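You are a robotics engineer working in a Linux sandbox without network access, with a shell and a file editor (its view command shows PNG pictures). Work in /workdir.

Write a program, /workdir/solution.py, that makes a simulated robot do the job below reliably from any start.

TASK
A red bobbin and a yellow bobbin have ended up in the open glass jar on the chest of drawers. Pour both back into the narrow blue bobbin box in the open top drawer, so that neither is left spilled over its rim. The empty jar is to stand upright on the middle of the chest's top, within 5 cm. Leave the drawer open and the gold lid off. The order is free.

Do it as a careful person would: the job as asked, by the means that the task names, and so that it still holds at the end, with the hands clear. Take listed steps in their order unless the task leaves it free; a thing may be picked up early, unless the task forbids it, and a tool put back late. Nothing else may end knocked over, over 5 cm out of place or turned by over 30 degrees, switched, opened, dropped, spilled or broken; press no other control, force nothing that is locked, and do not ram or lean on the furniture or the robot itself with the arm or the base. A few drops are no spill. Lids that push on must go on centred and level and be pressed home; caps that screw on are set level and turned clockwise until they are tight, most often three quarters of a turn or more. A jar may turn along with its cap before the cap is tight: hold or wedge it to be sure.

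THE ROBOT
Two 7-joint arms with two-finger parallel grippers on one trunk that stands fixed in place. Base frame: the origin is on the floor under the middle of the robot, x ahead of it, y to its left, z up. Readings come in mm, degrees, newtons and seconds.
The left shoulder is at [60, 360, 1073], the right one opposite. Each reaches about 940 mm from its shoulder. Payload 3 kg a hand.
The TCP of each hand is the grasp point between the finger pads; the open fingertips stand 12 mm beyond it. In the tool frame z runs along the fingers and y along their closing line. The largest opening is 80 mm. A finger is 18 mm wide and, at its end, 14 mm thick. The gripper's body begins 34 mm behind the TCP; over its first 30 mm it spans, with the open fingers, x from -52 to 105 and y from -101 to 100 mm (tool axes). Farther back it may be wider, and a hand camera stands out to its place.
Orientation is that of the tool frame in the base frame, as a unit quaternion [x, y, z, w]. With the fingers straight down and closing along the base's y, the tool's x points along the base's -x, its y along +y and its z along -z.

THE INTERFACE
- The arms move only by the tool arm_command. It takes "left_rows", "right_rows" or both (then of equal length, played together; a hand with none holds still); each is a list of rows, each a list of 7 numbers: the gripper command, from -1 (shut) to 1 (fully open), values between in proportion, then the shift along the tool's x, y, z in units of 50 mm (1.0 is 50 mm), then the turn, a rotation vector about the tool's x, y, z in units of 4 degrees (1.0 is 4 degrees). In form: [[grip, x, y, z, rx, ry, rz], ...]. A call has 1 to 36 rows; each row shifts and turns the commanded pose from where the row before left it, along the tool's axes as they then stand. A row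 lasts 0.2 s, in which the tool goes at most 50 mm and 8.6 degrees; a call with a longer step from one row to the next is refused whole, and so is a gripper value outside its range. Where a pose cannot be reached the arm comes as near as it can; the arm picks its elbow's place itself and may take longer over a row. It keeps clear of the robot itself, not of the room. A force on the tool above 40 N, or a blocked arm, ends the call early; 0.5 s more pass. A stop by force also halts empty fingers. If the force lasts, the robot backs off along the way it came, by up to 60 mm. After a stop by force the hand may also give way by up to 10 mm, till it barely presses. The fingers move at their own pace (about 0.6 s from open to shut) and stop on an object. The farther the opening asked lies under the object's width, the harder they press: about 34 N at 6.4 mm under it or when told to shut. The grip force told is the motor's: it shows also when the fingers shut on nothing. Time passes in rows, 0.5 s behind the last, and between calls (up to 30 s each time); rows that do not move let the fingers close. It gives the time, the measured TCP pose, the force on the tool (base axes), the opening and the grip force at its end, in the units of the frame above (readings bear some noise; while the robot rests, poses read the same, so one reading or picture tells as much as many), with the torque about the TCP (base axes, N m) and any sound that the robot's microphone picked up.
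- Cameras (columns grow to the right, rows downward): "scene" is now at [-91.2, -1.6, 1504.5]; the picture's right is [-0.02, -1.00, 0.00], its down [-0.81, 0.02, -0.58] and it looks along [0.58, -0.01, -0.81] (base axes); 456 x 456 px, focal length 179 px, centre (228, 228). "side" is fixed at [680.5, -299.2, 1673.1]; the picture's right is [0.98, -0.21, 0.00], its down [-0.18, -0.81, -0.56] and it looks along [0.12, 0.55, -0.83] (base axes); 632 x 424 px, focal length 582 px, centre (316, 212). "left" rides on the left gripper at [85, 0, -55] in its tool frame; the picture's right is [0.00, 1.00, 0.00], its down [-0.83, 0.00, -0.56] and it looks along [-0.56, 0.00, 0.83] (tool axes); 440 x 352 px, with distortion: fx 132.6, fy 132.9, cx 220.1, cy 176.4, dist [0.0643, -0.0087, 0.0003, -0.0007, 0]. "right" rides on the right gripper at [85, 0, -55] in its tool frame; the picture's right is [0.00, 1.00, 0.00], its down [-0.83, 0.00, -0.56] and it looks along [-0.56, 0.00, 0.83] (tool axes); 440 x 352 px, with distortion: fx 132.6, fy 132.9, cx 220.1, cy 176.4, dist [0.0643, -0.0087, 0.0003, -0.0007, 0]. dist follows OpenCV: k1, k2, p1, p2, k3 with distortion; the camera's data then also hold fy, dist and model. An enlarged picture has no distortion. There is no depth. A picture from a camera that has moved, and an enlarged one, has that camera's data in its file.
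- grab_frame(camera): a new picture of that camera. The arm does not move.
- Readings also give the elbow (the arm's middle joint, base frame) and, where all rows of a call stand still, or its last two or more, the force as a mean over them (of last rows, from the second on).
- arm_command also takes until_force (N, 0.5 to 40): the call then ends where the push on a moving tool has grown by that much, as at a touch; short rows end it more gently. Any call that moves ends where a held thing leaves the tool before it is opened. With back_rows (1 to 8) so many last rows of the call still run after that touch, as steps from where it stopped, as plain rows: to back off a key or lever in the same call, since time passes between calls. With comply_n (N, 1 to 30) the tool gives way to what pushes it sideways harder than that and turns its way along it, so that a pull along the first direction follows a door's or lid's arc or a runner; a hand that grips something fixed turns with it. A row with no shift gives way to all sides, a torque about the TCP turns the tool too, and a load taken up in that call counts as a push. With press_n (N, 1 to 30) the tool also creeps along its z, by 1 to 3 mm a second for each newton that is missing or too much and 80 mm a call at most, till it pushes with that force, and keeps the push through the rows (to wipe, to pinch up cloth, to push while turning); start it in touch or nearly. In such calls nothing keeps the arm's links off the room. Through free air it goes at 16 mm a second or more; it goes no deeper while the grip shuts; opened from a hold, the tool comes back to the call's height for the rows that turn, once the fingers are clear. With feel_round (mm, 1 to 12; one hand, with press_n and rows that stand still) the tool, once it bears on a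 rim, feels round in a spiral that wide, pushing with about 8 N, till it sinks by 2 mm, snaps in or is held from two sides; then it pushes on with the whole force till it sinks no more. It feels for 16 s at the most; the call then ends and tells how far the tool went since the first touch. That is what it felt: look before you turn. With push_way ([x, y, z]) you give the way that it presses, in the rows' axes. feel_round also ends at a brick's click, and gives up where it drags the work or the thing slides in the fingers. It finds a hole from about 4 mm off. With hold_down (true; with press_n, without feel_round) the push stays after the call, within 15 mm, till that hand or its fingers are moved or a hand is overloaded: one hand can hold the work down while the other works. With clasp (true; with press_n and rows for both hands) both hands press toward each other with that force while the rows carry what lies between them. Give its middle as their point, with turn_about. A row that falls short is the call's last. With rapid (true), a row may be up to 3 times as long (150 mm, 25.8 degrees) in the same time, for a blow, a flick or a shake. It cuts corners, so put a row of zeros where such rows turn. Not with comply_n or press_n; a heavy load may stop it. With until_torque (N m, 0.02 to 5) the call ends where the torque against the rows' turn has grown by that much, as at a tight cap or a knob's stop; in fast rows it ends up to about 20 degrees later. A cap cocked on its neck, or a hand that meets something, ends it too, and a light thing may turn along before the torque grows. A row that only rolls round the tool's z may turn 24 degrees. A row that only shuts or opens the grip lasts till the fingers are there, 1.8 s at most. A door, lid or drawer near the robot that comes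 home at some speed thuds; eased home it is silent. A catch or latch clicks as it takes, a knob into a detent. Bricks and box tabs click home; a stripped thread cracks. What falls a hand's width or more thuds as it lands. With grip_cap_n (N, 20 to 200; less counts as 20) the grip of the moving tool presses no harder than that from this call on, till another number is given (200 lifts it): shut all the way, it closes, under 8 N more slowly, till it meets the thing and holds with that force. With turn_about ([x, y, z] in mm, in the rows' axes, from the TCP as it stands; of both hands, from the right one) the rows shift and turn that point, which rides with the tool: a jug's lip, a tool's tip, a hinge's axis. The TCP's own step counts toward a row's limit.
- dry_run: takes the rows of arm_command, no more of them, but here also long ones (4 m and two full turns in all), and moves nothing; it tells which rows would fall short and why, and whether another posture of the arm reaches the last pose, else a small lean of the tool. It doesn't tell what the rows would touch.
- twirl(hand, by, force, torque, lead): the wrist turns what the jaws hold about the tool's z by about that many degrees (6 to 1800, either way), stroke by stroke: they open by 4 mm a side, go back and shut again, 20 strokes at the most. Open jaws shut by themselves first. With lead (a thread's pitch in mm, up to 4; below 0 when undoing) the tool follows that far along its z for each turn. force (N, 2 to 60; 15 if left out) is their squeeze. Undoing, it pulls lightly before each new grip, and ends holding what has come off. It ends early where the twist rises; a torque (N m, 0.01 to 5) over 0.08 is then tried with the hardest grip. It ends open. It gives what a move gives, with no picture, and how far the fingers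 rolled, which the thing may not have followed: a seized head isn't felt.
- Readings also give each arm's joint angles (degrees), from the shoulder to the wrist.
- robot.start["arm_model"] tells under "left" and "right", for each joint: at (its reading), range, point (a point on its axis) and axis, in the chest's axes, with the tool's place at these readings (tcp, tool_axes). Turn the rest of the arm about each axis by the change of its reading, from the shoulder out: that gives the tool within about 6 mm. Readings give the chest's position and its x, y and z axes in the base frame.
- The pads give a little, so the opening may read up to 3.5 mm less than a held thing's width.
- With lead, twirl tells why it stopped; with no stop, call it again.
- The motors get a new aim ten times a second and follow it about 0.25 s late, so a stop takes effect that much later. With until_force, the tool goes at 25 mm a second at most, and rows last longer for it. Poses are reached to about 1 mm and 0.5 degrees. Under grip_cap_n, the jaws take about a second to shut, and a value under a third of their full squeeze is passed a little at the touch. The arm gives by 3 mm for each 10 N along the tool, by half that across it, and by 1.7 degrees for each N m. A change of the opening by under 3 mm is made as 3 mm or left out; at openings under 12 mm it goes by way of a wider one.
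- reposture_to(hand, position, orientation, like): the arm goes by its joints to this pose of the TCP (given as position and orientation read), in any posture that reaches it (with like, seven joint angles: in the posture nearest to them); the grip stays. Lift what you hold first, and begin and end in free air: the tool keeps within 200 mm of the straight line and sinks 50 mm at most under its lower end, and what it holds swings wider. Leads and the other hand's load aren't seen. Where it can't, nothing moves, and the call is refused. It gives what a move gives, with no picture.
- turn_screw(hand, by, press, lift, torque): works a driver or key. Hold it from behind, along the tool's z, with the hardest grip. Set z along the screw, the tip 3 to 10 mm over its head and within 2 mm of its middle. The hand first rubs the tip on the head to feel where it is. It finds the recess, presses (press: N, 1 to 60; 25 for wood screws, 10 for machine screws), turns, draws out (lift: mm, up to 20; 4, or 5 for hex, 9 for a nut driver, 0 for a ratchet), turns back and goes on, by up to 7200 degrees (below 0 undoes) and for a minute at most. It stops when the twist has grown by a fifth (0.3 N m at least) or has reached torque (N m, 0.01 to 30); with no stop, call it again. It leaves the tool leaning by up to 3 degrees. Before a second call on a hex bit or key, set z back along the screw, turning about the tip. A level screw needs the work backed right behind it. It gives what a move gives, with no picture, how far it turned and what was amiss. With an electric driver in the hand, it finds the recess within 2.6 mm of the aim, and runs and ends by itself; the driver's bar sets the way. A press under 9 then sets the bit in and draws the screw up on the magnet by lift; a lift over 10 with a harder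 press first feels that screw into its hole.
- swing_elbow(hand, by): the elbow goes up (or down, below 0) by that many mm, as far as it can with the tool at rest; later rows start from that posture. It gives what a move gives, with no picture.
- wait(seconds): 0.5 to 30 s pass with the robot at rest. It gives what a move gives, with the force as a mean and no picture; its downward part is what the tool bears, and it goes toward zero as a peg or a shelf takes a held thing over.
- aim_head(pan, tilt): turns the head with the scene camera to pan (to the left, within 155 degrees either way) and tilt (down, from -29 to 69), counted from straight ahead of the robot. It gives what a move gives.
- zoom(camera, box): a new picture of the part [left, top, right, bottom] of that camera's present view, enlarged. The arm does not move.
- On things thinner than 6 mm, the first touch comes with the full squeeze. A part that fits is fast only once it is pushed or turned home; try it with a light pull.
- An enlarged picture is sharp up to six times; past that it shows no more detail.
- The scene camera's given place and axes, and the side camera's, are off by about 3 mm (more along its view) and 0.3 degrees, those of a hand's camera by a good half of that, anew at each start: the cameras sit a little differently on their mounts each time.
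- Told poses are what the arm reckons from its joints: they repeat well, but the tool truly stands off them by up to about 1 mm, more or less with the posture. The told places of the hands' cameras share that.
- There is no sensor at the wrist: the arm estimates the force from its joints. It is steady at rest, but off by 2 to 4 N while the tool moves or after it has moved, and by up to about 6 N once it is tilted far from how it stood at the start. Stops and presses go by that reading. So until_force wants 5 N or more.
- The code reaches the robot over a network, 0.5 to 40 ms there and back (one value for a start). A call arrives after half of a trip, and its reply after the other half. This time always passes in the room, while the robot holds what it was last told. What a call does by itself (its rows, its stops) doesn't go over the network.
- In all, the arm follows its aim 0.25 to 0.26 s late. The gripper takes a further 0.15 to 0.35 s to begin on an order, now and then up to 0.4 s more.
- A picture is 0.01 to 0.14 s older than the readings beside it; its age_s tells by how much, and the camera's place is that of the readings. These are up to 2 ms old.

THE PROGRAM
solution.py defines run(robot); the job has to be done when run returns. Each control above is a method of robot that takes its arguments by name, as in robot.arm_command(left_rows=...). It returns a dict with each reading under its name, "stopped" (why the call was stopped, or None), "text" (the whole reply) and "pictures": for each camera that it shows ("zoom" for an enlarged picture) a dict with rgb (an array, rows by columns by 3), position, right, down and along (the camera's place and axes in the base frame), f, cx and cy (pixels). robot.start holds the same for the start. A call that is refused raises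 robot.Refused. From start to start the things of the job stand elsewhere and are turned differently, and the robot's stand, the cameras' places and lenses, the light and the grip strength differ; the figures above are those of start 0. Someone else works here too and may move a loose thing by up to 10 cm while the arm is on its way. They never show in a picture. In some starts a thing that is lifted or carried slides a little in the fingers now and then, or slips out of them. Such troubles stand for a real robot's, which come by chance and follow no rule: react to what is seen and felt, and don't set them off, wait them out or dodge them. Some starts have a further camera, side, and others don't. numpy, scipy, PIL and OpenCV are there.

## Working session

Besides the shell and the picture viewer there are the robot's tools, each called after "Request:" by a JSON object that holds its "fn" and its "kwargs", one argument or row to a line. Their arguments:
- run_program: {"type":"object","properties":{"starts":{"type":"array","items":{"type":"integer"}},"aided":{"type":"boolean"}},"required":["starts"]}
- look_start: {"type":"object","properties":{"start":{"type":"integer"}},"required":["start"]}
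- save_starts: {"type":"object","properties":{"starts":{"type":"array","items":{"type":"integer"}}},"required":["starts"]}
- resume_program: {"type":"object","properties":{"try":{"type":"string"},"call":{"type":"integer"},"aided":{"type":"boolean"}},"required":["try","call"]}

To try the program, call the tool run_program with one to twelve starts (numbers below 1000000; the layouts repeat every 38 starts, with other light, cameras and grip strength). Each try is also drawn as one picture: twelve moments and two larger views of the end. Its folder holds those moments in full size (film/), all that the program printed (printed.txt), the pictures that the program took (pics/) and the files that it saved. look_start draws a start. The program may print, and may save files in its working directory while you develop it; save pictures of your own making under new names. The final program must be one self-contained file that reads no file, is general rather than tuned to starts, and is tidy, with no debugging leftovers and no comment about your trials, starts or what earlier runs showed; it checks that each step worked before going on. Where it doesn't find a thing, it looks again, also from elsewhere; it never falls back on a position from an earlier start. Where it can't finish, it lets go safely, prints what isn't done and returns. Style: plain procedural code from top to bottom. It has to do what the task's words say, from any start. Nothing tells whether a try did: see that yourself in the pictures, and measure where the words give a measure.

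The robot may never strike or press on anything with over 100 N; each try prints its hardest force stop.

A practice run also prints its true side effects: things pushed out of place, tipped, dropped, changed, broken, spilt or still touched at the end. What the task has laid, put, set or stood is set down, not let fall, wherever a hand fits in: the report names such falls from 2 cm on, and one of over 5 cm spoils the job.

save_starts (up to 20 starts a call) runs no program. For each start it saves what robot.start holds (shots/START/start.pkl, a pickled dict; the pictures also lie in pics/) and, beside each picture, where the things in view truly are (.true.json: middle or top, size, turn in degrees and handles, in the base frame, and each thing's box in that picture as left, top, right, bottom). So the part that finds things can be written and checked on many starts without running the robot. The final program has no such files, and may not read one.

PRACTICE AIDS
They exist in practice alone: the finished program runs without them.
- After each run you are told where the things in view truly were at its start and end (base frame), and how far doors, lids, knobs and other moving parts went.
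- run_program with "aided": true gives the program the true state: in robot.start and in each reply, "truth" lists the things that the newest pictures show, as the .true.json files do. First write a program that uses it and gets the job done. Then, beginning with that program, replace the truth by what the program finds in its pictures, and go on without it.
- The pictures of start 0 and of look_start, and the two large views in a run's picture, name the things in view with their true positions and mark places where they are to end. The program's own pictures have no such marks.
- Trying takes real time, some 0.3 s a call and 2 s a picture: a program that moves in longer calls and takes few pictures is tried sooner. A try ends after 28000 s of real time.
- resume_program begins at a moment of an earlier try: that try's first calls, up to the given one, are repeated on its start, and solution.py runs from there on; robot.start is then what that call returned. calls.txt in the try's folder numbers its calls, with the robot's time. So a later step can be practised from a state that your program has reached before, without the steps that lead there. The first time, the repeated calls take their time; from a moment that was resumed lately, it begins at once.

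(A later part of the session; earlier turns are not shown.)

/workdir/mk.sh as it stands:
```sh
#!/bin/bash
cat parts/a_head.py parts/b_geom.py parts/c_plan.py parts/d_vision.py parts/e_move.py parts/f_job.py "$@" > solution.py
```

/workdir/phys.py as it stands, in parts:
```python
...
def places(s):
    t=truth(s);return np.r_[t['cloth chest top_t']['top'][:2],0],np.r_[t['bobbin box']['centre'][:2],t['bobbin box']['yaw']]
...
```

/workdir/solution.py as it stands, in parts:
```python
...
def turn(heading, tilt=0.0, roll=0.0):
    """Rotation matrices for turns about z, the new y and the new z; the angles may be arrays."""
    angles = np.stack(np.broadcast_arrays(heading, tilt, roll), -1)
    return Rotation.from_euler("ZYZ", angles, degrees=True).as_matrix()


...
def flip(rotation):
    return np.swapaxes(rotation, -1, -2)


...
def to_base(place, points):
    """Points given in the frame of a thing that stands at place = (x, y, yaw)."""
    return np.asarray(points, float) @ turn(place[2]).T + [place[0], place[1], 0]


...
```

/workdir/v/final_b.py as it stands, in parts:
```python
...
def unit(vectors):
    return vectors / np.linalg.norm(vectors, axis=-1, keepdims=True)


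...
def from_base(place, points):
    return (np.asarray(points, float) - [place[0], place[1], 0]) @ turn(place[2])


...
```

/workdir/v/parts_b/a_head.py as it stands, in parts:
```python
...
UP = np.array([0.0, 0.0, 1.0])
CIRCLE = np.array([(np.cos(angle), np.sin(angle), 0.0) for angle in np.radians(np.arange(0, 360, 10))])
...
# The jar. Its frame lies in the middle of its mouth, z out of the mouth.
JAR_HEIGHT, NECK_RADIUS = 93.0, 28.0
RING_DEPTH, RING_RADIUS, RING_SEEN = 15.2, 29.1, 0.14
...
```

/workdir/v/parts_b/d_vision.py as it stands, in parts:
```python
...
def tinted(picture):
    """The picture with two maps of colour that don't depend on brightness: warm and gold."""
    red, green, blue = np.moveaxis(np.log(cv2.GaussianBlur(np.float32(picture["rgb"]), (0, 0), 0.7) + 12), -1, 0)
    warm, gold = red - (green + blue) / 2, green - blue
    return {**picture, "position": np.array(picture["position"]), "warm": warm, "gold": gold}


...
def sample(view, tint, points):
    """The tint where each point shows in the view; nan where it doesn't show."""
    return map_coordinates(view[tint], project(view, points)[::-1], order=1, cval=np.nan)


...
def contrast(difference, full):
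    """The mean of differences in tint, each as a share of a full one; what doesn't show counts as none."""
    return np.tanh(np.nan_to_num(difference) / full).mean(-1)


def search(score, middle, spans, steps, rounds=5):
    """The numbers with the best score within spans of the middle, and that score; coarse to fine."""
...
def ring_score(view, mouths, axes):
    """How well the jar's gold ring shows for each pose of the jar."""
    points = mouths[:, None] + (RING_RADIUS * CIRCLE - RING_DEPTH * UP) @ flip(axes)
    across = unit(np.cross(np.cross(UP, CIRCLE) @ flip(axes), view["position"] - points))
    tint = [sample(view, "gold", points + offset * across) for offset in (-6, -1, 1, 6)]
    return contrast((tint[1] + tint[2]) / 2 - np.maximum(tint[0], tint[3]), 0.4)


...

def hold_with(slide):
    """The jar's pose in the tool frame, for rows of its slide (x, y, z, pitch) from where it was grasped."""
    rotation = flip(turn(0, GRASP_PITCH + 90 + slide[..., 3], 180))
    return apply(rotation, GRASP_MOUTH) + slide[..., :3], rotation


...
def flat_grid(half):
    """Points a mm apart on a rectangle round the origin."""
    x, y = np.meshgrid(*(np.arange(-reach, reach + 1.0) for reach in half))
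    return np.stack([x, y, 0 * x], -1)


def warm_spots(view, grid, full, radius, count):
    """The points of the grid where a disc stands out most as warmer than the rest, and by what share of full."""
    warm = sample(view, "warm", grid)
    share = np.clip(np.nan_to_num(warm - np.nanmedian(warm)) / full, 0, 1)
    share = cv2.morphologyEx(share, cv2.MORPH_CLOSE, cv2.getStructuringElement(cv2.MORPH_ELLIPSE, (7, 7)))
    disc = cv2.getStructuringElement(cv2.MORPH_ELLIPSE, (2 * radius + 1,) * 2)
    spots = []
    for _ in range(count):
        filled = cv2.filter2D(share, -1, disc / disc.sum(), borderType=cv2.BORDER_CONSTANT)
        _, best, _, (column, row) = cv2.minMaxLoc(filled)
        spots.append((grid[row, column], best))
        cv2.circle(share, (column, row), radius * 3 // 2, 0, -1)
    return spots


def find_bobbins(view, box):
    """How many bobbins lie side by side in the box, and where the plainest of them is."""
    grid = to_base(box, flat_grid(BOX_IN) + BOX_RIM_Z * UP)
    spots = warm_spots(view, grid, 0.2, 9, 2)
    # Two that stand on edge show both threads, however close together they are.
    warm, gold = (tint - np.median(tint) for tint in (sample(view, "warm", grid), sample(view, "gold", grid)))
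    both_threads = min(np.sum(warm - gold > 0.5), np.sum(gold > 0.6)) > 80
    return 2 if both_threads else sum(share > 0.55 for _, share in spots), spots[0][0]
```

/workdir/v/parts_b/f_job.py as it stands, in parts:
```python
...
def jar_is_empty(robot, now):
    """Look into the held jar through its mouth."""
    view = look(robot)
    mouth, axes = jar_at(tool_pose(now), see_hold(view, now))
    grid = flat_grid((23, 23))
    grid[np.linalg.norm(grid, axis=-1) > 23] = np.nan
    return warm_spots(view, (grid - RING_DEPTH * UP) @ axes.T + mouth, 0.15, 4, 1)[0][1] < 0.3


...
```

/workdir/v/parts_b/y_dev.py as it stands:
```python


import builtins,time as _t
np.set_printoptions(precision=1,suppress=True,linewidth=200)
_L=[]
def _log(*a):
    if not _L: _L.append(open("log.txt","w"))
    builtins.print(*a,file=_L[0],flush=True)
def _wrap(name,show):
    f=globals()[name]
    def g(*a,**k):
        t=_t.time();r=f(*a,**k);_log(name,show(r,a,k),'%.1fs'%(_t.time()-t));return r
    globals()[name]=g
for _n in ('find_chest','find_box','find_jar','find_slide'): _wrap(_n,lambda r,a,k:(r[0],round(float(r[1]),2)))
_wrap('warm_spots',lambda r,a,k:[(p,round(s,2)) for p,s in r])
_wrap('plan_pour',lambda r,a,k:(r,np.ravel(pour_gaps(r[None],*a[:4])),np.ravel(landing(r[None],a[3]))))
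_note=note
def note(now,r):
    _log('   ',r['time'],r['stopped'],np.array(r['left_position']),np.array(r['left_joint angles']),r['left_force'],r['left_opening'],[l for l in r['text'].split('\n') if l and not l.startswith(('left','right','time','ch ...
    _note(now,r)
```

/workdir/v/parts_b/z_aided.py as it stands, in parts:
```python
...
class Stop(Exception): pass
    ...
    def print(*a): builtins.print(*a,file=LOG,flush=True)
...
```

View /workdir/v/falls.png

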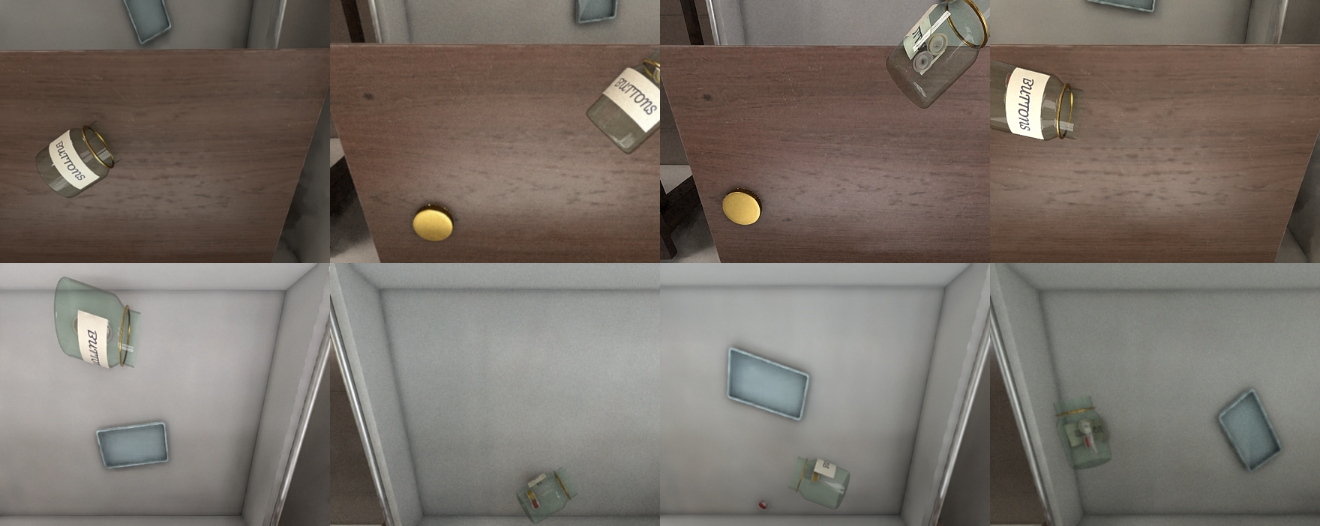

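```bash
cd /workdir && python3 - <<'E'
f='parts/d_vision.py';s=open(f).read()
def sub(a,b):
    global s
    assert s.count(a)==1,a; s=s.replace(a,b)
sub('''    """The picture with two maps of colour that don't depend on brightness: warm and gold."""''',
    '''    """The picture with maps of colour that don't depend on brightness, and one of brightness."""''')
sub('''    warm, gold = red - (green + blue) / 2, green - blue
    return {**picture, "position": np.array(picture["position"]), "warm": warm, "gold": gold}
''','''    return {**picture, "position": np.array(picture["position"]), "bright": (green + blue) / 2,
            "warm": red - (green + blue) / 2, "green": green - (red + blue) / 2, "gold": green - blue}
''')
sub('''def warm_spots(view, grid, full, radius, count):
    """The points of the grid where a disc stands out most as warmer than the rest, and by what share of full."""
    warm = sample(view, "warm", grid)
    share = np.clip(np.nan_to_num(warm - np.nanmedian(warm)) / full, 0, 1)
''','''def tinted_spots(view, tint, grid, full, radius, count):
    """The points of the grid where a disc has most of a tint beyond the rest, and what share of full that is."""
    values = sample(view, tint, grid)
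    share = np.clip(np.nan_to_num(values - np.nanmedian(values)) / full, 0, 1)
''')
sub('spots = warm_spots(view, grid, 0.2, 9, 2)','spots = tinted_spots(view, "warm", grid, 0.2, 9, 2)')
sub('''def hold_with(slide):''','''def lying(places, floor):
    """The poses of a jar that lies on a floor, for rows of the place (x, y, heading) of its middle."""
    axes = turn(places[..., 2], 90)
    return places * [1, 1, 0] + (floor + JAR_RADIUS) * UP + JAR_HEIGHT / 2 * axes[..., 2], axes


def find_lying_jar(view, middle):
    """The place of a jar that lies near a point of a floor: its ring shows, with green glass behind it."""
    def score(places):
        mouths, axes = lying(places, middle[2])
        behind, ahead = (sample(view, "green", mouths[:, None] + (24 * CIRCLE[::6] + side * UP) @ flip(axes))
                         for side in (-JAR_HEIGHT + 15, 40))
        return ring_score(view, mouths, axes) + contrast(behind - ahead, 0.06) / 10
    return search(score, (*middle[:2], 180), (52, 52, 175), (4, 4, 10), rounds=4)


def hold_with(slide):''')
open(f,'w').write(s)
f='parts/f_job.py';s=open(f).read()
sub('warm_spots(view, (grid','tinted_spots(view, "warm", (grid')
open(f,'w').write(s)
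f='parts/a_head.py';s=open(f).read()
sub('JAR_HEIGHT, NECK_RADIUS = 93.0, 28.0','JAR_HEIGHT, JAR_RADIUS, NECK_RADIUS = 93.0, 36.0, 28.0')
open(f,'w').write(s)
E
sed -i "s/_wrap('warm_spots'/_wrap('tinted_spots'/" parts/y_dev.py
./mk.sh; cat > t_lie.py <<'E'
import json,glob,re,sys,pickle,time,numpy as np
from PIL import Image
from multiprocessing import Pool
import solution as S
np.set_printoptions(precision=0,suppress=True)
def load(f): return S.tinted({**json.load(open(f[:-4]+'.json')),'rgb':np.array(Image.open(f).convert('RGB'))})
def one(d):
    chest,box,_,_,out,arm=pickle.load(open(d+'/spill.pkl','rb'))
    t=[t for _,tr in out for t in tr if t['name']=='button jar'][0]
    wide=sorted(glob.glob(d+'/pics/*_left.png'))[-len(out):]
    o=f"{d[5:]} true {np.array(t['centre'])} {(t['yaw']+90)%180:.0f}:"
    for k,f in enumerate(wide):
        mid,half=((-315,0,635),(165,287)) if k<2 else ((0,0,850),(205,345))
        v=load(f);grid=S.to_base(chest,S.flat_grid(half)+mid)
        o+=f'\n    {k}'
        for spot,share in S.tinted_spots(v,'green',grid,0.06,30,2):
            best=max((S.find_lying_jar(S.tinted(z),spot) for z,_ in out[k//2*2:k//2*2+2]),key=lambda r:r[1])
            hit=np.linalg.norm(best[0][:2]-t['centre'][:2])<12 and abs(spot[2]+36-t['centre'][2])<5
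            o+=f' | {share:.2f} {best[1]:.2f}'+(f' HIT spot{spot[:2]-t["centre"][:2]} {best[0]-[*t["centre"][:2],0]}' if hit else '')
    return o.replace('\n   ',' ||')
with Pool(4) as p:
    for o in p.map(one,sorted(glob.glob('runs/030_*')+['runs/026_start21','runs/027_start32','runs/028_start83'])): print(o)
E
time OMP_NUM_THREADS=1 python3 t_lie.py
```

```text
026_start21 true [443. 228. 670.] 10: || 0 | 0.93 0.33 | 0.59 0.06 || 1 | 0.92 0.33 | 0.63 0.33
027_start32 true [557. 286. 670.] 163: || 0 | 0.76 0.39 HIT spot[-21.  21.] [  1.   2. 162.] | 0.71 0.39 HIT spot[45. 13.] [  1.   1. 162.] || 1 | 0.89 0.39 HIT spot[-19.  -7.] [  0.   1. 162.] | 0.76 0.39 HIT spot[ 48. -22.] [  0.   1. 162.]
028_start83 true [701.  46. 671.] 67: || 0 | 0.94 0.35 HIT spot[ 19. -28.] [-9.  4. 70.] | 0.55 0.06 || 1 | 0.88 0.35 HIT spot[ 22. -35.] [-9.  4. 70.] | 0.63 0.06
030_start11 true [595. 252. 885.] 136: || 0 | 0.44 0.07 | 0.35 0.07 || 1 | 0.61 0.07 | 0.24 0.07 || 2 | 1.00 0.10 | 0.88 0.24 HIT spot[25.  8.] [ -1.  -5. 135.] || 3 | 1.00 0.11 | 0.85 0.24 HIT spot[ 28. -33.] [ -1.  -5. 135.]
030_start12 true [676. 283. 885.] 83: || 0 | 0.51 0.08 | 0.43 0.07 || 1 | 0.61 0.07 | 0.50 0.07 || 2 | 1.00 0.11 | 0.88 0.49 HIT spot[-3. -8.] [ 3. -0. 83.] || 3 | 1.00 0.11 | 0.96 0.49 HIT spot[17.  3.] [ 2. -0. 82.]
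030_start13 true [614. 396. 670.] 71: || 0 | 0.98 0.20 | 0.81 0.29 HIT spot[ 3. -1.] [  0.  -0. 249.] || 1 | 0.95 0.29 HIT spot[ 10. -23.] [  0.  -0. 249.] | 0.57 0.07 || 2 | 0.96 0.10 | 0.21 0.00 || 3 | 0.91 0.10 | 0.19 0.00
030_start15 true [679. 287. 885.] 69: || 0 | 0.46 0.08 | 0.36 0.07 || 1 | 0.66 0.08 | 0.52 0.08 || 2 | 0.93 0.10 | 0.86 0.23 HIT spot[13.  6.] [ 1. -3. 69.] || 3 | 0.95 0.23 HIT spot[13.  8.] [ 1. -3. 70.] | 0.88 0.10
030_start16 true [535.  14. 671.] 9: || 0 | 0.84 0.38 HIT spot[-19.  -7.] [ -2.  -1. 190.] | 0.64 0.38 HIT spot[41. -4.] [ -3.  -0. 190.] || 1 | 0.64 0.07 | 0.57 0.37 || 2 | 1.00 0.11 | 0.39 0.01 || 3 | 1.00 0.10 | 0.36 0.01
030_start17 true [511. 171. 670.] 62: || 0 | 0.74 0.34 HIT spot[27. 21.] [  6.  -1. 241.] | 0.69 0.34 HIT spot[-10. -29.] [  9.  -3. 241.] || 1 | 0.97 0.34 HIT spot[26. -7.] [  9.  -3. 241.] | 0.58 0.06 || 2 | 1.00 0.10 | 0.30 0.00 || 3 | 1.00 0.10 | 0.32 0.00
030_start18 true [695. 274. 885.] 77: || 0 | 0.58 0.07 | 0.49 0.06 || 1 | 0.62 0.07 | 0.39 0.07 || 2 | 1.00 0.10 | 0.84 0.40 HIT spot[15. -1.] [-1.  0. 77.] || 3 | 1.00 0.10 | 0.95 0.40 HIT spot[10.  7.] [-1.  0. 77.]
030_start2 true [707. 296. 885.] 120: || 0 | 0.54 0.06 | 0.20 0.06 || 1 | 0.60 0.06 | 0.26 0.07 || 2 | 1.00 0.10 | 0.98 0.53 HIT spot[36.  8.] [  2.  -1. 120.] || 3 | 1.00 0.10 | 0.97 0.53 HIT spot[2. 3.] [  1.  -1. 120.]
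030_start4 true [414. 324. 671.] 77: || 0 | 0.77 0.18 HIT spot[-15. -12.] [ 9. -4. 82.] | 0.49 0.15 || 1 | 0.82 0.19 HIT spot[-2. 14.] [-1. -3. 74.] | 0.70 0.18 HIT spot[-15. -49.] [ 9. -4. 82.] || 2 | 1.00 0.10 | 0.40 0.01 || 3 | 1.00 0.09 | 0.36 0.01
030_start6 true [691. 286. 885.] 142: || 0 | 0.63 0.07 | 0.45 0.07 || 1 | 0.64 0.09 | 0.30 0.07 || 2 | 1.00 0.11 | 0.95 0.35 HIT spot[35. 12.] [  0.  -0. 140.] || 3 | 1.00 0.11 | 0.92 0.35 HIT spot[ 43. -34.] [ -0.  -0. 140.]
030_start8 true [692. 286. 885.] 97: || 0 | 0.54 0.07 | 0.43 0.07 || 1 | 0.58 0.07 | 0.34 0.07 || 2 | 1.00 0.11 | 0.92 0.50 HIT spot[10. 50.] [ 2. -2. 97.] || 3 | 1.00 0.11 | 0.94 0.50 HIT spot[ 22. -57.] [ 2. -2. 97.]
030_start9 true [635. 221. 670.] 124: || 0 | 0.98 0.38 HIT spot[ 9. 27.] [  6.   5. 126.] | 0.68 0.06 || 1 | 0.90 0.39 HIT spot[ 32. -58.] [ -0.   0. 126.] | 0.81 0.39 HIT spot[-6.  6.] [  3.   3. 126.] || 2 | 1.00 0.10 | 0.45 0.01 || 3 | 1.00 0.10 | 0.36 0.01
real	0m37.218s
user	1m12.579s
sys	0m0.552s
```

```bash
cd /workdir && python3 - <<'E'
f='parts/d_vision.py';s=open(f).read()
i=s.index('def find_lying_jar');j=s.index('def hold_with')
s=s[:i]+'''def find_lying_jar(view, middle):
    """The place of a jar that lies near a point of a floor, by its ring and the green outline of its body."""
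    def score(places):
        mouths, axes = lying(places, middle[2])
        spine = mouths[:, None] - np.arange(30, 90, 8)[:, None] * axes[:, None, :, 2]
        across = unit(np.cross(axes[:, None, :, 2], view["position"] - spine))
        inner, outer = (sample(view, "green", np.hstack([spine - radius * across, spine + radius * across]))
                        for radius in (JAR_RADIUS - 3, JAR_RADIUS + 3))
        return ring_score(view, mouths, axes) + contrast(inner - outer, 0.06) / 2
    return search(score, (*middle[:2], 180), (52, 52, 175), (4, 4, 10), rounds=4)


'''+s[j:]
open(f,'w').write(s)
s=open('t_lie.py').read()
i=s.index("        o+=f'\\n    {k}'");j=s.index('with Pool')
s=s[:i]+'''        for spot,share in S.tinted_spots(v,'green',grid,0.06,30,2):
            best=max((S.find_lying_jar(S.tinted(z),spot) for z,_ in out[k//2*2:k//2*2+2]),key=lambda r:r[1])
            hit=np.linalg.norm(best[0][:2]-t['centre'][:2])<20 and abs(spot[2]+36-t['centre'][2])<5
            if hit: H.append(f'{best[1]:.2f}{S.from_base([*t["centre"][:2],t["yaw"]+90],best[0])[:2]}{(best[0][2]-t["yaw"]-90+90)%180-90:.0f}')
            else: M.append(round(float(best[1]),2))
    return o+' '+' '.join(sorted(set(H)))+f' miss {max(M)}'
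'''+s[j:]
s=s.replace("    for k,f in enumerate(wide):","    H,M=[],[0]\n    for k,f in enumerate(wide):")
open('t_lie.py','w').write(s)
E
./mk.sh; time OMP_NUM_THREADS=1 python3 t_lie.py
```

```text
026_start21 true [443. 228. 670.] 10: 0.59[-2.  1.]2 0.59[-3.  1.]2 miss 0.14
027_start32 true [557. 286. 670.] 163: 0.61[-0. -2.]-1 miss 0
028_start83 true [701.  46. 671.] 67: 0.51[-1. -3.]4 miss 0.16
030_start11 true [595. 252. 885.] 136: 0.56[ 3. -1.]0 0.57[3. 0.]2 miss 0.24
030_start12 true [676. 283. 885.] 83: 0.74[ 0. -2.]-1 0.74[-0. -2.]-1 miss 0.22
030_start13 true [614. 396. 670.] 71: 0.47[-0. -0.]-2 miss 0.28
030_start15 true [679. 287. 885.] 69: 0.46[-14.   1.]2 0.56[-3.  0.]-1 miss 0.29
030_start16 true [535.  14. 671.] 9: 0.65[-3. -3.]0 miss 0.23
030_start17 true [511. 171. 670.] 62: 0.56[-2.  0.]-1 0.56[-2.  1.]-1 miss 0.19
030_start18 true [695. 274. 885.] 77: 0.71[0. 1.]-0 miss 0.24
030_start2 true [707. 296. 885.] 120: 0.84[-2. -1.]-0 miss 0.22
030_start4 true [414. 324. 671.] 77: 0.27[-2. -1.]0 0.34[-12.  -1.]-1 0.42[-3. -1.]-1 miss 0.24
030_start6 true [691. 286. 885.] 142: 0.72[ 0. -1.]-2 miss 0.23
030_start8 true [692. 286. 885.] 97: 0.79[-2. -1.]-1 miss 0.21
030_start9 true [635. 221. 670.] 124: 0.59[-0. -1.]3 miss 0.21
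real	0m40.950s
user	1m19.280s
sys	0m0.910s
```

```bash
cd /workdir && ls && ls parts v && cat mk.sh && wc -l parts/* solution.py v/final_b.py
```

```text
allpics.py
dev.py
feas.py
kin.py
lastzoom.py
mk.sh
mont.py
ov.py
parts
phys.py
phys2.py
phys3.py
pics
runs
shots
solution.py
start0
summ.py
sur.py
t_125.py
t_amb.py
t_band.py
t_band2.py
t_band3.py
t_bind.py
t_ch.py
t_cmp.py
t_dbg.py
t_env.py
t_grasp.py
t_grasp2.py
t_j.py
t_lie.py
t_m.py
t_near.py
t_p2.py
t_p3.py
t_plan.py
t_real.py
t_s0.py
t_s1.py
t_s2.py
t_s3.py
t_seed.py
t_st.py
t_st2.py
t_v1.py
t_v2.py
t_v3.py
t_v4.py
t_v5.py
t_vis.py
tab.py
tri.py
v
wf.py
parts:
a_head.py
b_geom.py
c_plan.py
d_vision.py
e_move.py
f_job.py
x1.py
x2.py
x3.py
x4.py
x5.py
x6.py
x7.py
x8.py
x9.py
y_dev.py
z_aided.py
z_exp.py

v:
a.png
all_024_start133.png
all_024_start135.png
all_024_start137.png
c_plan_old.py
c_plan_v3.py
f0.txt
f1.txt
falls.png
final_a.py
final_b.py
lastzoom_020.png
lastzoom_021.png
lastzoom_022.png
lastzoom_024.png
left.png
m.png
p0.txt
p1.txt
parts_b
plans.pkl
plans_j6.pkl
plans_old.pkl
s125.png
s3.txt
scene.png
side.png
spills.png
#!/bin/bash
cat parts/a_head.py parts/b_geom.py parts/c_plan.py parts/d_vision.py parts/e_move.py parts/f_job.py "$@" > solution.py
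    76 parts/a_head.py
   108 parts/b_geom.py
   122 parts/c_plan.py
   167 parts/d_vision.py
    79 parts/e_move.py
   238 parts/f_job.py
    11 parts/x1.py
     8 parts/x2.py
     4 parts/x3.py
    18 parts/x4.py
    25 parts/x5.py
    28 parts/x6.py
    14 parts/x7.py
    29 parts/x8.py
    26 parts/x9.py
    20 parts/y_dev.py
    83 parts/z_aided.py
    18 parts/z_exp.py
   790 solution.py
   772 v/final_b.py
  2636 total
```

```bash
cd /workdir && sed -n 1,420p solution.py
```

```text
"""Pour the two bobbins from the jar into the blue box in the drawer, and stand the jar mid-top.

Lengths are in mm and angles in degrees. A pose is (position, rotation matrix).
"""
import cv2
import numpy as np
from scipy.ndimage import map_coordinates
from scipy.optimize import differential_evolution
from scipy.spatial.transform import Rotation

UP = np.array([0.0, 0.0, 1.0])
CIRCLE = np.array([(np.cos(angle), np.sin(angle), 0.0) for angle in np.radians(np.arange(0, 360, 10))])

# The chest. Its frame lies on the floor under the middle of its top, x toward the wall behind it.
TOP_Z, TOP_UNDER_Z, TOP_HALF = 850.0, 828.0, np.array([210.0, 350.0])
DRAWER_Z = 635.0
FURNITURE = np.array([                    # blocks, as lowest and highest corner
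    [-210, -350, 828, 210, 350, 850],     # top
    [-146, -350, 0, 210, 350, 828],       # drawer's back and carcass
    [-511, -335, 600, -485, 335, 827],    # drawer's front
    [-511, 292, 600, 0, 310, 772],        # drawer's sides with their rails
    [-511, -310, 600, 0, -292, 772],
    [-1500, 440, 0, 300, 900, 2500],      # wall and sill on the left
    [140, -900, 990, 600, 900, 2500],     # sill and window behind
], float)

# The box: half its outer and inner length and width, its floor and its rim.
BOX_OUT, BOX_IN = np.array([57.5, 31.0]), np.array([53.0, 27.0])
BOX_FLOOR_Z, BOX_RIM_Z = 638.0, 651.0
BOX_RIM = np.array([(x, side * 29, BOX_RIM_Z) for side in (-1, 1) for x in np.linspace(-55, 55, 21)]
                   + [(side * 55, y, BOX_RIM_Z) for side in (-1, 1) for y in np.linspace(-24, 24, 10)])

# The jar. Its frame lies in the middle of its mouth, z out of the mouth.
JAR_HEIGHT, JAR_RADIUS, NECK_RADIUS = 93.0, 36.0, 28.0
RING_DEPTH, RING_RADIUS, RING_SEEN = 15.2, 29.1, 0.14
GRASP_PITCH, GRASP_MOUTH = 4.0, np.array([5.0, 0.0, 39.6])
JAR_DEPTHS, JAR_RADII = [0, 10, 13, 17, 28, 93], [28, 28, 31, 31, 36, 36]
JAR_BALLS = np.array([(18, 34), (45, 39), (70, 42)], float)    # depth, radius
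FINGERTIPS = np.array([9.0, 14.0, 12.0])                       # how far the shut ones reach in the tool frame

# The hand and wrist as balls (x, y, z, radius) in the tool frame.
HAND_BALLS = np.array(
    [(0, 0, -135, 46), (0, 0, -170, 46), (0, 0, -207, 50), (0, 0, -243, 48), (35, 35, -128, 26),
     (52, 52, -125, 22), (0, 60, -130, 26), (0, 85, -122, 20), (0, -60, -128, 14),
     (92, 0, -66, 21), (62, 0, -84, 12), (-36, 0, -62, 18), (-36, 0, -84, 18)]
    + [(0, y, -55, 22) for y in (-78, -50, -18, 18, 50, 78)]
    + [(0, y, -97, 31) for y in (-72, -36, 36, 72)]
    + [(0, y, -48, 15) for y in (-88, 88)], float)
FINGER_BALLS = np.array([(0, -42, 3, 11), (0, 42, 3, 11)], float)
# The forearm and elbow as balls (back from the wrist, aside, radius).
ARM_BALLS = np.array([(0, -5, 50), (0, 35, 52), (0, 80, 52), (50, 82, 45), (100, 78, 42), (150, 50, 52),
                      (200, 10, 60), (260, 0, 62), (320, 0, 66)], float)
ELBOW_RADIUS = 115.0

POUR_TILTS = (102.0, 110.0, 118.0, 134.0, 144.0)
# Where the jar is turned to its heading and the elbow is set: in free air, well out from the shoulder.
STATION, STATION_TILT = np.array([690.0, 300.0, 940.0]), 75.0
# The arm's postures there for a heading of 90, from elbow up to elbow well in.
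ELBOW_UP = np.array([41.0, 25, -38, 108, 17, 53, -94])
ELBOW_IN = np.array([75.0, 78, -92, 103, 78, 88, -124])
HALFWAY = np.array([690.0, 300.0, 990.0, 60, 45, 0])

OPEN, SHUT = 1.0, -1.0
GRASP_HEADING, LIFT = 30.0, 40.0
RIGHT_REST = np.array([380.0, -420.0, 1200.0])
POSTURE_DOWN, POSTURE_LEVEL = (0, 0, 0, 120, 0, 70, 0), (50, 30, -10, 125, -105, 70, -28)
DRAWER_LOOKOUTS = np.array([(560, 300, 1150), (480, 380, 1080), (640, 200, 1100)], float)
TOP_LOOKOUTS = np.array([(590, 70, 1040), (600, 260, 1040), (700, 120, 1080)], float)
DRAWER_MIDDLE = np.array([-315.0, 0, DRAWER_Z])
TOP_PARTS = np.array([(x, y, TOP_Z + JAR_HEIGHT - RING_DEPTH) for x in (-100, 100) for y in (-170, 170)])


class Setback(Exception):
    """A step has not worked."""


# ---------------------------------------------------------------- geometry

def turn(heading, tilt=0.0, roll=0.0):
    """Rotation matrices for turns about z, the new y and the new z; the angles may be arrays."""
    angles = np.stack(np.broadcast_arrays(heading, tilt, roll), -1)
    return Rotation.from_euler("ZYZ", angles, degrees=True).as_matrix()


def apply(rotation, vector):
    return np.einsum("...ij,...j->...i", rotation, vector)


def flip(rotation):
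    return np.swapaxes(rotation, -1, -2)


def unit(vectors):
    return vectors / np.linalg.norm(vectors, axis=-1, keepdims=True)


def to_base(place, points):
    """Points given in the frame of a thing that stands at place = (x, y, yaw)."""
    return np.asarray(points, float) @ turn(place[2]).T + [place[0], place[1], 0]


def from_base(place, points):
    return (np.asarray(points, float) - [place[0], place[1], 0]) @ turn(place[2])


def tool_for(jar, hold):
    """The tool's pose that puts the jar at a pose; hold is the jar's pose in the tool frame."""
    rotation = jar[1] @ hold[1].T
    return jar[0] - apply(rotation, hold[0]), rotation


def jar_at(tool, hold):
    return tool[0] + apply(tool[1], hold[0]), tool[1] @ hold[1]


def block_gap(points, low, high):
    """Signed distance of points from an upright block."""
    beyond = np.maximum(low - points, points - high)
    return np.sqrt((np.maximum(beyond, 0) ** 2).sum(-1)) + np.minimum(beyond.max(-1), 0)


# ---------------------------------------------------------------- the arm's model

def arm_model(start):
    """The left arm's joints and tool in the base frame."""
    told = start["arm_model"]["left"]
    origin, axes = np.array(start["chest position"]), np.array(start["chest axes"])
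    return {"at": np.array(told["at"]), "range": np.array(told["range"]),
            "point": np.array(told["point"]) @ axes + origin, "axis": np.array(told["axis"]) @ axes,
            "tcp": np.array(told["tcp"]) @ axes + origin, "tool": (np.array(told["tool_axes"]) @ axes).T}


def arm_links(arm, joints):
    """For rows of joint angles: the tool's pose, and a point on and the direction of each axis."""
    rotation, shift, points, axes = np.eye(3), np.zeros(3), [], []
    for k, (point, axis) in enumerate(zip(arm["point"], arm["axis"])):
        step = Rotation.from_rotvec(np.outer(joints[:, k] - arm["at"][k], axis), degrees=True).as_matrix()
        shift = shift + apply(rotation, point - step @ point)
        rotation = rotation @ step
        points.append(rotation @ point + shift)
        axes.append(rotation @ axis)
    return (rotation @ arm["tcp"] + shift, rotation @ arm["tool"]), np.stack(points, 1), np.stack(axes, 1)


def arm_follow(arm, joints, tool, rounds=2):
    """The joint angles after a short move to a tool pose, made with the least joint motion."""
    for _ in range(rounds):
        (position, rotation), points, axes = arm_links(arm, joints)
        jacobian = np.concatenate([np.cross(axes, position[:, None] - points) / 1000, axes], 2)
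        error = np.hstack([(tool[0] - position) / 1000, Rotation.from_matrix(tool[1] @ flip(rotation)).as_rotvec()])
        weights = np.linalg.solve(flip(jacobian) @ jacobian + 2e-4 * np.eye(6), error[..., None])
        joints = joints + np.degrees(jacobian @ weights)[..., 0]
    return joints


def arm_gaps(arm, joints, tool, carried, chest):
    """For rows of joint angles: the least gap of the arm and the balls that it carries to the
    furniture, and the joints' least margin, lessened where the tool falls short of its pose."""
    (position, rotation), points, axes = arm_links(arm, joints)
    hand = position[:, None] + carried[:, :3] @ flip(rotation)
    forearm = points[:, 4:5] + ARM_BALLS[:, :1] * axes[:, 4:5] - ARM_BALLS[:, 1:2] * axes[:, 5:6]
    balls = from_base(chest, np.concatenate([hand, forearm, points[:, 3:4]], 1))
    radii = np.r_[carried[:, 3], ARM_BALLS[:, 2], ELBOW_RADIUS]
    furniture = np.min([block_gap(balls, block[:3], block[3:]) for block in FURNITURE], 0) - radii
    # A straight wrist counts as a limit: near it the forearm may swing round to either side.
    margin = np.c_[joints - arm["range"][:, 0], arm["range"][:, 1] - joints, joints[:, 5]].min(1)
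    short = np.linalg.norm(position - tool[0], axis=1)
    return furniture.min(1), margin - np.maximum(short - 3, 0)


def box_gap(tool, hold, box):
    """For rows of tool poses: the least gap of the hand and the jar to the box and the drawer's floor."""
    balls = np.vstack([HAND_BALLS, FINGER_BALLS])
    hand = tool[0][:, None] + balls[:, :3] @ flip(tool[1])
    over_box = block_gap(from_base(box, hand), np.r_[-BOX_OUT, 0], np.r_[BOX_OUT, BOX_RIM_Z])
    hand_gap = np.minimum(over_box, hand[..., 2] - DRAWER_Z) - balls[:, 3]
    mouth, axes = jar_at(tool, hold)
    rim = (to_base(box, BOX_RIM) - mouth[:, None]) @ axes
    depth = -rim[..., 2]
    jar_gap = np.maximum(np.hypot(rim[..., 0], rim[..., 1]) - np.interp(depth, JAR_DEPTHS, JAR_RADII),
                         np.maximum(-depth, depth - JAR_HEIGHT))
    return np.minimum(hand_gap.min(1), jar_gap.min(1))


# ---------------------------------------------------------------- planning the pour
# The jar's state is a row (lip x, y, z, heading, tilt, roll): the lip is the lowest point of the
# mouth, the heading is the way it pours, and the roll turns the hand about the jar's axis.

def jar_pose(state):
    state = np.asarray(state, float)
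    heading, tilt, roll = state[..., 3], state[..., 4], state[..., 5]
    return state[..., :3] - NECK_RADIUS * turn(heading, tilt)[..., 0], turn(heading, tilt, roll)


def blend(states, counts):
    """The states on straight lines between the given ones, so many on each line, without the first."""
    return [a + (b - a) * k / n for a, b, n in zip(states, states[1:], counts) for k in range(1, n + 1)]


def pour_states(choice, chest, box):
    """For rows of the pour's free numbers: the states of the way into the drawer, and of the pour.

    The lip draws back as the jar tilts, so that the second bobbin doesn't land on the first.
    """
    heading, roll_0, roll_1, along_0, across_0, along_1, across_1, z_mid, z_early, z_late, back, _ = choice.T
    same = np.ones(len(choice))
    pour = []
    for tilt, share, early, late in zip(POUR_TILTS, (0, 0, 0, 1, 1), (1, 0.5, 0, 0, 0), (0, 0, 0, 0, 1)):
        lip = to_base(box, np.c_[along_0 + (along_1 - along_0) * share, across_0 + (across_1 - across_0) * share,
                                 z_mid + z_early * early + z_late * late])
        roll = roll_0 + (roll_1 - roll_0) * (tilt - POUR_TILTS[0]) / np.ptp(POUR_TILTS)
        pour.append(np.c_[lip, heading, tilt * same, roll])
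    low = np.c_[pour[0][:, :3] - np.outer(back, turn(chest[2])[:, 0]) + 40 * UP, heading, 85 * same, roll_0]
    high = np.c_[low[:, :2], STATION[2] * same, heading, STATION_TILT * same, 0 * same]
    return [np.c_[np.outer(same, STATION), high[:, 3:]], high, low, (low + pour[0]) / 2], pour


def station_posture(arm, tool, heading, elbow):
    """The joint angles for rows of tool poses at the station, with the elbow in by a share of its way."""
    joints = ELBOW_UP + np.outer(elbow, ELBOW_IN - ELBOW_UP)
    joints[:, 6] += heading - 90
    return arm_follow(arm, joints, tool, rounds=3)


def pour_gaps(choice, arm, hold, chest, box):
    """Along the whole pour of each choice: the least gap to the furniture, joint margin and gap to the box."""
    way_in, pour = pour_states(choice, chest, box)
    jar_balls = np.c_[hold[0] - np.outer(JAR_BALLS[:, 0], hold[1][:, 2]), JAR_BALLS[:, 1]]
    carried = np.vstack([HAND_BALLS, FINGER_BALLS, jar_balls])
    joints, gaps = station_posture(arm, tool_for(jar_pose(way_in[0]), hold), choice[:, 0], choice[:, -1]), []
    for state in blend(way_in + pour, [3, 6, 1, 2, 1, 1, 2, 1]):
        tool = tool_for(jar_pose(state), hold)
        joints = arm_follow(arm, joints, tool)
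        gaps.append((*arm_gaps(arm, joints, tool, carried, chest), box_gap(tool, hold, box)))
    return np.min(gaps, 0)


def landing(choice, box):
    """For each choice: how far inside the box the bobbins land, how far the first and the second
    can run before they meet its wall, and how far the lip draws away between them."""
    way = turn(choice[:, 0] - box[2])[:, :2, 0]
    lips = choice[:, 3:5], choice[:, 5:7]
    inside = np.min([BOX_IN - np.abs(lip + ahead * way) for lip in lips for ahead in (8, 24)], (0, 2))
    runs = [((BOX_IN - lip * np.sign(way)) / (np.abs(way) + 1e-6)).min(1) for lip in lips]
    drift = lips[1] - lips[0]
    return inside, *runs, np.linalg.norm(drift, axis=1) - np.maximum((drift * way).sum(1), 0)


def plan_pour(arm, hold, chest, box, near=None):
    """Search for the pour that lands the bobbins most safely and keeps the arm clear; with near,
    only among pours much like that one."""
    def cost(choices):
        choice = choices.T
        furniture, joint, low = pour_gaps(choice, arm, hold, chest, box)
        inside, first_run, second_run, drift = landing(choice, box)
        lacks = [(22 - furniture) / 4, 12 - furniture, (5 - low) * 1.5, (16 - joint) / 3, (21 - inside) / 3,
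                 12 - inside, (72 - first_run) / 8, (60 - second_run) / 10, (20 - drift) / 8,
                 (choice[:, 7] - BOX_RIM_Z - 8) / 4]
        height = choice[:, 7] - BOX_FLOOR_Z + 0.3 * choice[:, 8] + 0.1 * choice[:, 9]
        return sum(np.maximum(lack, 0) ** 2 for lack in lacks) + height / 2.5 + np.abs(choice[:, 1] - choice[:, 2]) / 50

    bounds = np.array([(45, 290), (-70, 70), (-70, 70), (-42, 42), (-17, 17), (-42, 42), (-17, 17),
                       (BOX_FLOOR_Z + 8, BOX_FLOOR_Z + 45), (0, 25), (0, 35), (-30, 110), (0, 1)], float)
    if near is None:
        regions = [np.vstack([headings, bounds[1:]]) for headings in ((45, 110), (110, 190), (190, 290))]
    else:
        reach = [8, 10, 10, 10, 5, 10, 5, 25, 10, 20, 15, 0]
        regions = [np.clip(near[:, None] + np.outer(reach, [-1, 1]), bounds[:, :1], bounds[:, 1:])]
    found = [differential_evolution(cost, region, strategy="randtobest1bin", popsize=10, x0=near, tol=0,
                                    maxiter=60 if near is None else 30, mutation=(0.4, 0.9), recombination=0.9,
                                    polish=False, vectorized=True, updating="deferred", seed=0) for region in regions]
    best = min(found, key=lambda result: result.fun).x
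    if np.any(pour_gaps(best[None], arm, hold, chest, box)[:, 0] < [5, 2, 1]) or landing(best[None], box)[0][0] < 8:
        raise Setback("there is no room to pour")
    return best


def plan_stroke(arm, chest, box, spot):
    """The posture at the station and the tool's path from there that draw the shut fingertips over a spot
    of the box, just above its rim, toward where it has room, and with the hand leaning no more than it must."""
    along = from_base(box, spot)[0]
    aim, quarter, toward, lean, back, elbow = (numbers.ravel() for numbers in np.meshgrid(
        (along - 35, along + 35), (0, 90, 180), np.arange(0, 360, 45), (0, 8, 16, 24, 32), (0, 40, 80), (0.45, 0.75)))
    way = unit(to_base(box, np.outer(aim, [1, 0, 0]) + spot * UP) - spot)
    heading = (np.degrees(np.arctan2(way[:, 1], way[:, 0])) - 20) % 90 + 20 + quarter
    rotation = turn(toward, lean, -toward) @ turn(heading, 180, 180)
    corner = np.outer(np.abs(rotation[:, 2, :2]) @ FINGERTIPS[:2], UP) - FINGERTIPS[2] * rotation[:, :, 2]
    over = np.r_[spot[:2], BOX_RIM_Z + 4] + corner
    first, last = over - 36 * way, over + 12 * way
    low = first + 30 * UP - np.outer(back, turn(chest[2])[:, 0])
    station = np.broadcast_to(STATION + 70 * UP, low.shape)
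    points = [station, low + 290 * UP, low, first + 30 * UP, first, last, last + 30 * UP, low]

    posture = station_posture(arm, (station, rotation), heading, elbow)
    joints, gaps = posture, []
    for point in blend(points, [3, 8, 2, 1, 2, 1, 2]):
        joints = arm_follow(arm, joints, (point, rotation))
        gaps += arm_gaps(arm, joints, (point, rotation), HAND_BALLS, chest)
    above_rim = (over[:, 2:] + rotation[:, 2] @ HAND_BALLS[:, :3].T - HAND_BALLS[:, 3]).min(1) - BOX_RIM_Z
    room = np.min(gaps + [above_rim + 8, 70 - np.abs(aim)], 0)
    best = np.argmax(np.minimum(room, 22) - lean / 5 - back / 40 - np.abs(aim) / 8)
    if room[best] < 8:
        raise Setback("there is no room for the fingers")
    return posture[best], [(point[best], rotation[best]) for point in points]


# ---------------------------------------------------------------- seeing

def tinted(picture):
    """The picture with maps of colour that don't depend on brightness, and one of brightness."""
    red, green, blue = np.moveaxis(np.log(cv2.GaussianBlur(np.float32(picture["rgb"]), (0, 0), 0.7) + 12), -1, 0)
    return {**picture, "position": np.array(picture["position"]), "bright": (green + blue) / 2,
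            "warm": red - (green + blue) / 2, "green": green - (red + blue) / 2, "gold": green - blue}


def project(view, points):
    """The column and the row where each point shows in the view."""
    axes = np.transpose([view["right"], view["down"], view["along"]])
    x, y, z = np.moveaxis((points - view["position"]) @ axes, -1, 0)
    x, y = x / np.maximum(z, 1e-3), y / np.maximum(z, 1e-3)
    k1, k2 = view.get("dist", [0, 0])[:2]
    square = np.minimum(x * x + y * y, 4)
    stretch = 1 + k1 * square + k2 * square ** 2
    return view["cx"] - 0.5 + view["f"] * x * stretch, view["cy"] - 0.5 + view.get("fy", view["f"]) * y * stretch


def sample(view, tint, points):
    """The tint where each point shows in the view; nan where it doesn't show."""
    return map_coordinates(view[tint], project(view, points)[::-1], order=1, cval=np.nan)


def look(robot):
    return tinted(robot.grab_frame(camera="left")["pictures"]["left"])


def enlarge(robot, view, middle, reach):
    """An enlarged picture of what lies within reach of a point on its level."""
    pixels = np.transpose(project(view, middle + reach * CIRCLE))
    size = np.array(view["warm"].shape[::-1])
    low, high = np.clip(pixels.min(0), 0, size - 20), np.clip(pixels.max(0), 20, size)
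    return tinted(robot.zoom(camera="left", box=[*map(int, low), *map(int, high)])["pictures"]["zoom"])


def without_jar(view, jar):
    """The view with the held jar blanked out."""
    outline = np.vstack([34 * CIRCLE, 42 * CIRCLE - 20 * UP, 42 * CIRCLE - JAR_HEIGHT * UP]) @ jar[1].T + jar[0]
    hull = cv2.convexHull(np.int32(np.transpose(project(view, outline))))
    return {**view, "warm": cv2.fillConvexPoly(view["warm"].copy(), hull, np.nan)}


def contrast(difference, full):
    """The mean of differences in tint, each as a share of a full one; what doesn't show counts as none."""
    return np.tanh(np.nan_to_num(difference) / full).mean(-1)


def search(score, middle, spans, steps, rounds=5):
    """The numbers with the best score within spans of the middle, and that score; coarse to fine."""
    middle, spans, steps = (np.array(numbers, float) for numbers in (middle, spans, steps))
    for _ in range(rounds + 1):
        lines = [np.linspace(-span, span, 1 + 2 * round(span / step)) for span, step in zip(spans, steps)]
        grid = middle + np.stack(np.meshgrid(*lines), -1).reshape(-1, len(middle))
        scores = np.concatenate([score(part) for part in np.array_split(grid, 1 + len(grid) // 2000)])
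        middle, spans, steps = grid[scores.argmax()], np.minimum(spans, steps), steps / 2
    return middle, scores.max()


def block_score(view, places, half, low, high, width, full):
    """How much warmer (full < 0: cooler) than its surround an upright block is at each place (x, y, yaw)."""
    share = np.linspace(-0.85, 0.85, 12)
    corners = np.vstack([np.c_[share, np.ones(12)], np.c_[np.ones(12), share]])
    corners = np.c_[np.vstack([corners, -corners]), np.zeros(48)]
    axes = flip(turn(places[:, 2]))
    points = np.c_[places[:, :2], np.zeros(len(places))][:, None] + corners * [*half, 0] @ axes
    outward = np.trunc(corners) @ axes
    points[..., 2] = np.where(((view["position"] - points) * outward).sum(-1) > 0, low, high)
    back = view["position"] - points
    pixel = np.linalg.norm(back, axis=-1, keepdims=True) / view["f"]
    across = unit(np.cross(np.cross(UP, outward), back)) * (width + 1.3 * pixel)
    return contrast(sample(view, "warm", points - across) - sample(view, "warm", points + across), full)


def ring_score(view, mouths, axes):
    """How well the jar's gold ring shows for each pose of the jar."""
    points = mouths[:, None] + (RING_RADIUS * CIRCLE - RING_DEPTH * UP) @ flip(axes)
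    across = unit(np.cross(np.cross(UP, CIRCLE) @ flip(axes), view["position"] - points))
    tint = [sample(view, "gold", points + offset * across) for offset in (-6, -1, 1, 6)]
    return contrast((tint[1] + tint[2]) / 2 - np.maximum(tint[0], tint[3]), 0.4)


def find_chest(view):
    def score(width):
        return lambda places: block_score(view, places, TOP_HALF, TOP_UNDER_Z, TOP_Z, width, 0.2)
    rough, _ = search(score(12), (880, 290, 0), (200, 180, 12), (20, 20, 4), rounds=1)
    return search(score(0), rough, (16, 16, 3), (4, 4, 1))


def find_box(view, middle, spans):
    """The box's place (x, y, yaw) within spans of the middle, whose yaw it keeps to within 90."""
    def score(width):
        return lambda places: block_score(view, places, BOX_OUT, DRAWER_Z, BOX_RIM_Z, width, -0.12)
    rough, _ = search(score(7), middle, (*spans, 84), (12, 12, 14), rounds=1)
    return max((search(score(0), place, (9, 9, 9), (3, 3, 3)) for place in (rough, middle)), key=lambda fit: fit[1])


def find_jar(view, middle, spans):
    """Where the jar stands upright on the chest, within spans of the middle."""
    def score(spots):
        return ring_score(view, np.c_[spots, np.full(len(spots), TOP_Z + JAR_HEIGHT)], np.eye(3))
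    return search(score, middle[:2], spans, (3, 3), rounds=3)


def lying(places, floor):
    """The poses of a jar that lies on a floor, for rows of the place (x, y, heading) of its middle."""
    axes = turn(places[..., 2], 90)
    return places * [1, 1, 0] + (floor + JAR_RADIUS) * UP + JAR_HEIGHT / 2 * axes[..., 2], axes


def find_lying_jar(view, middle):
    """The place of a jar that lies near a point of a floor, by its ring and the green outline of its body."""
    def score(places):
```

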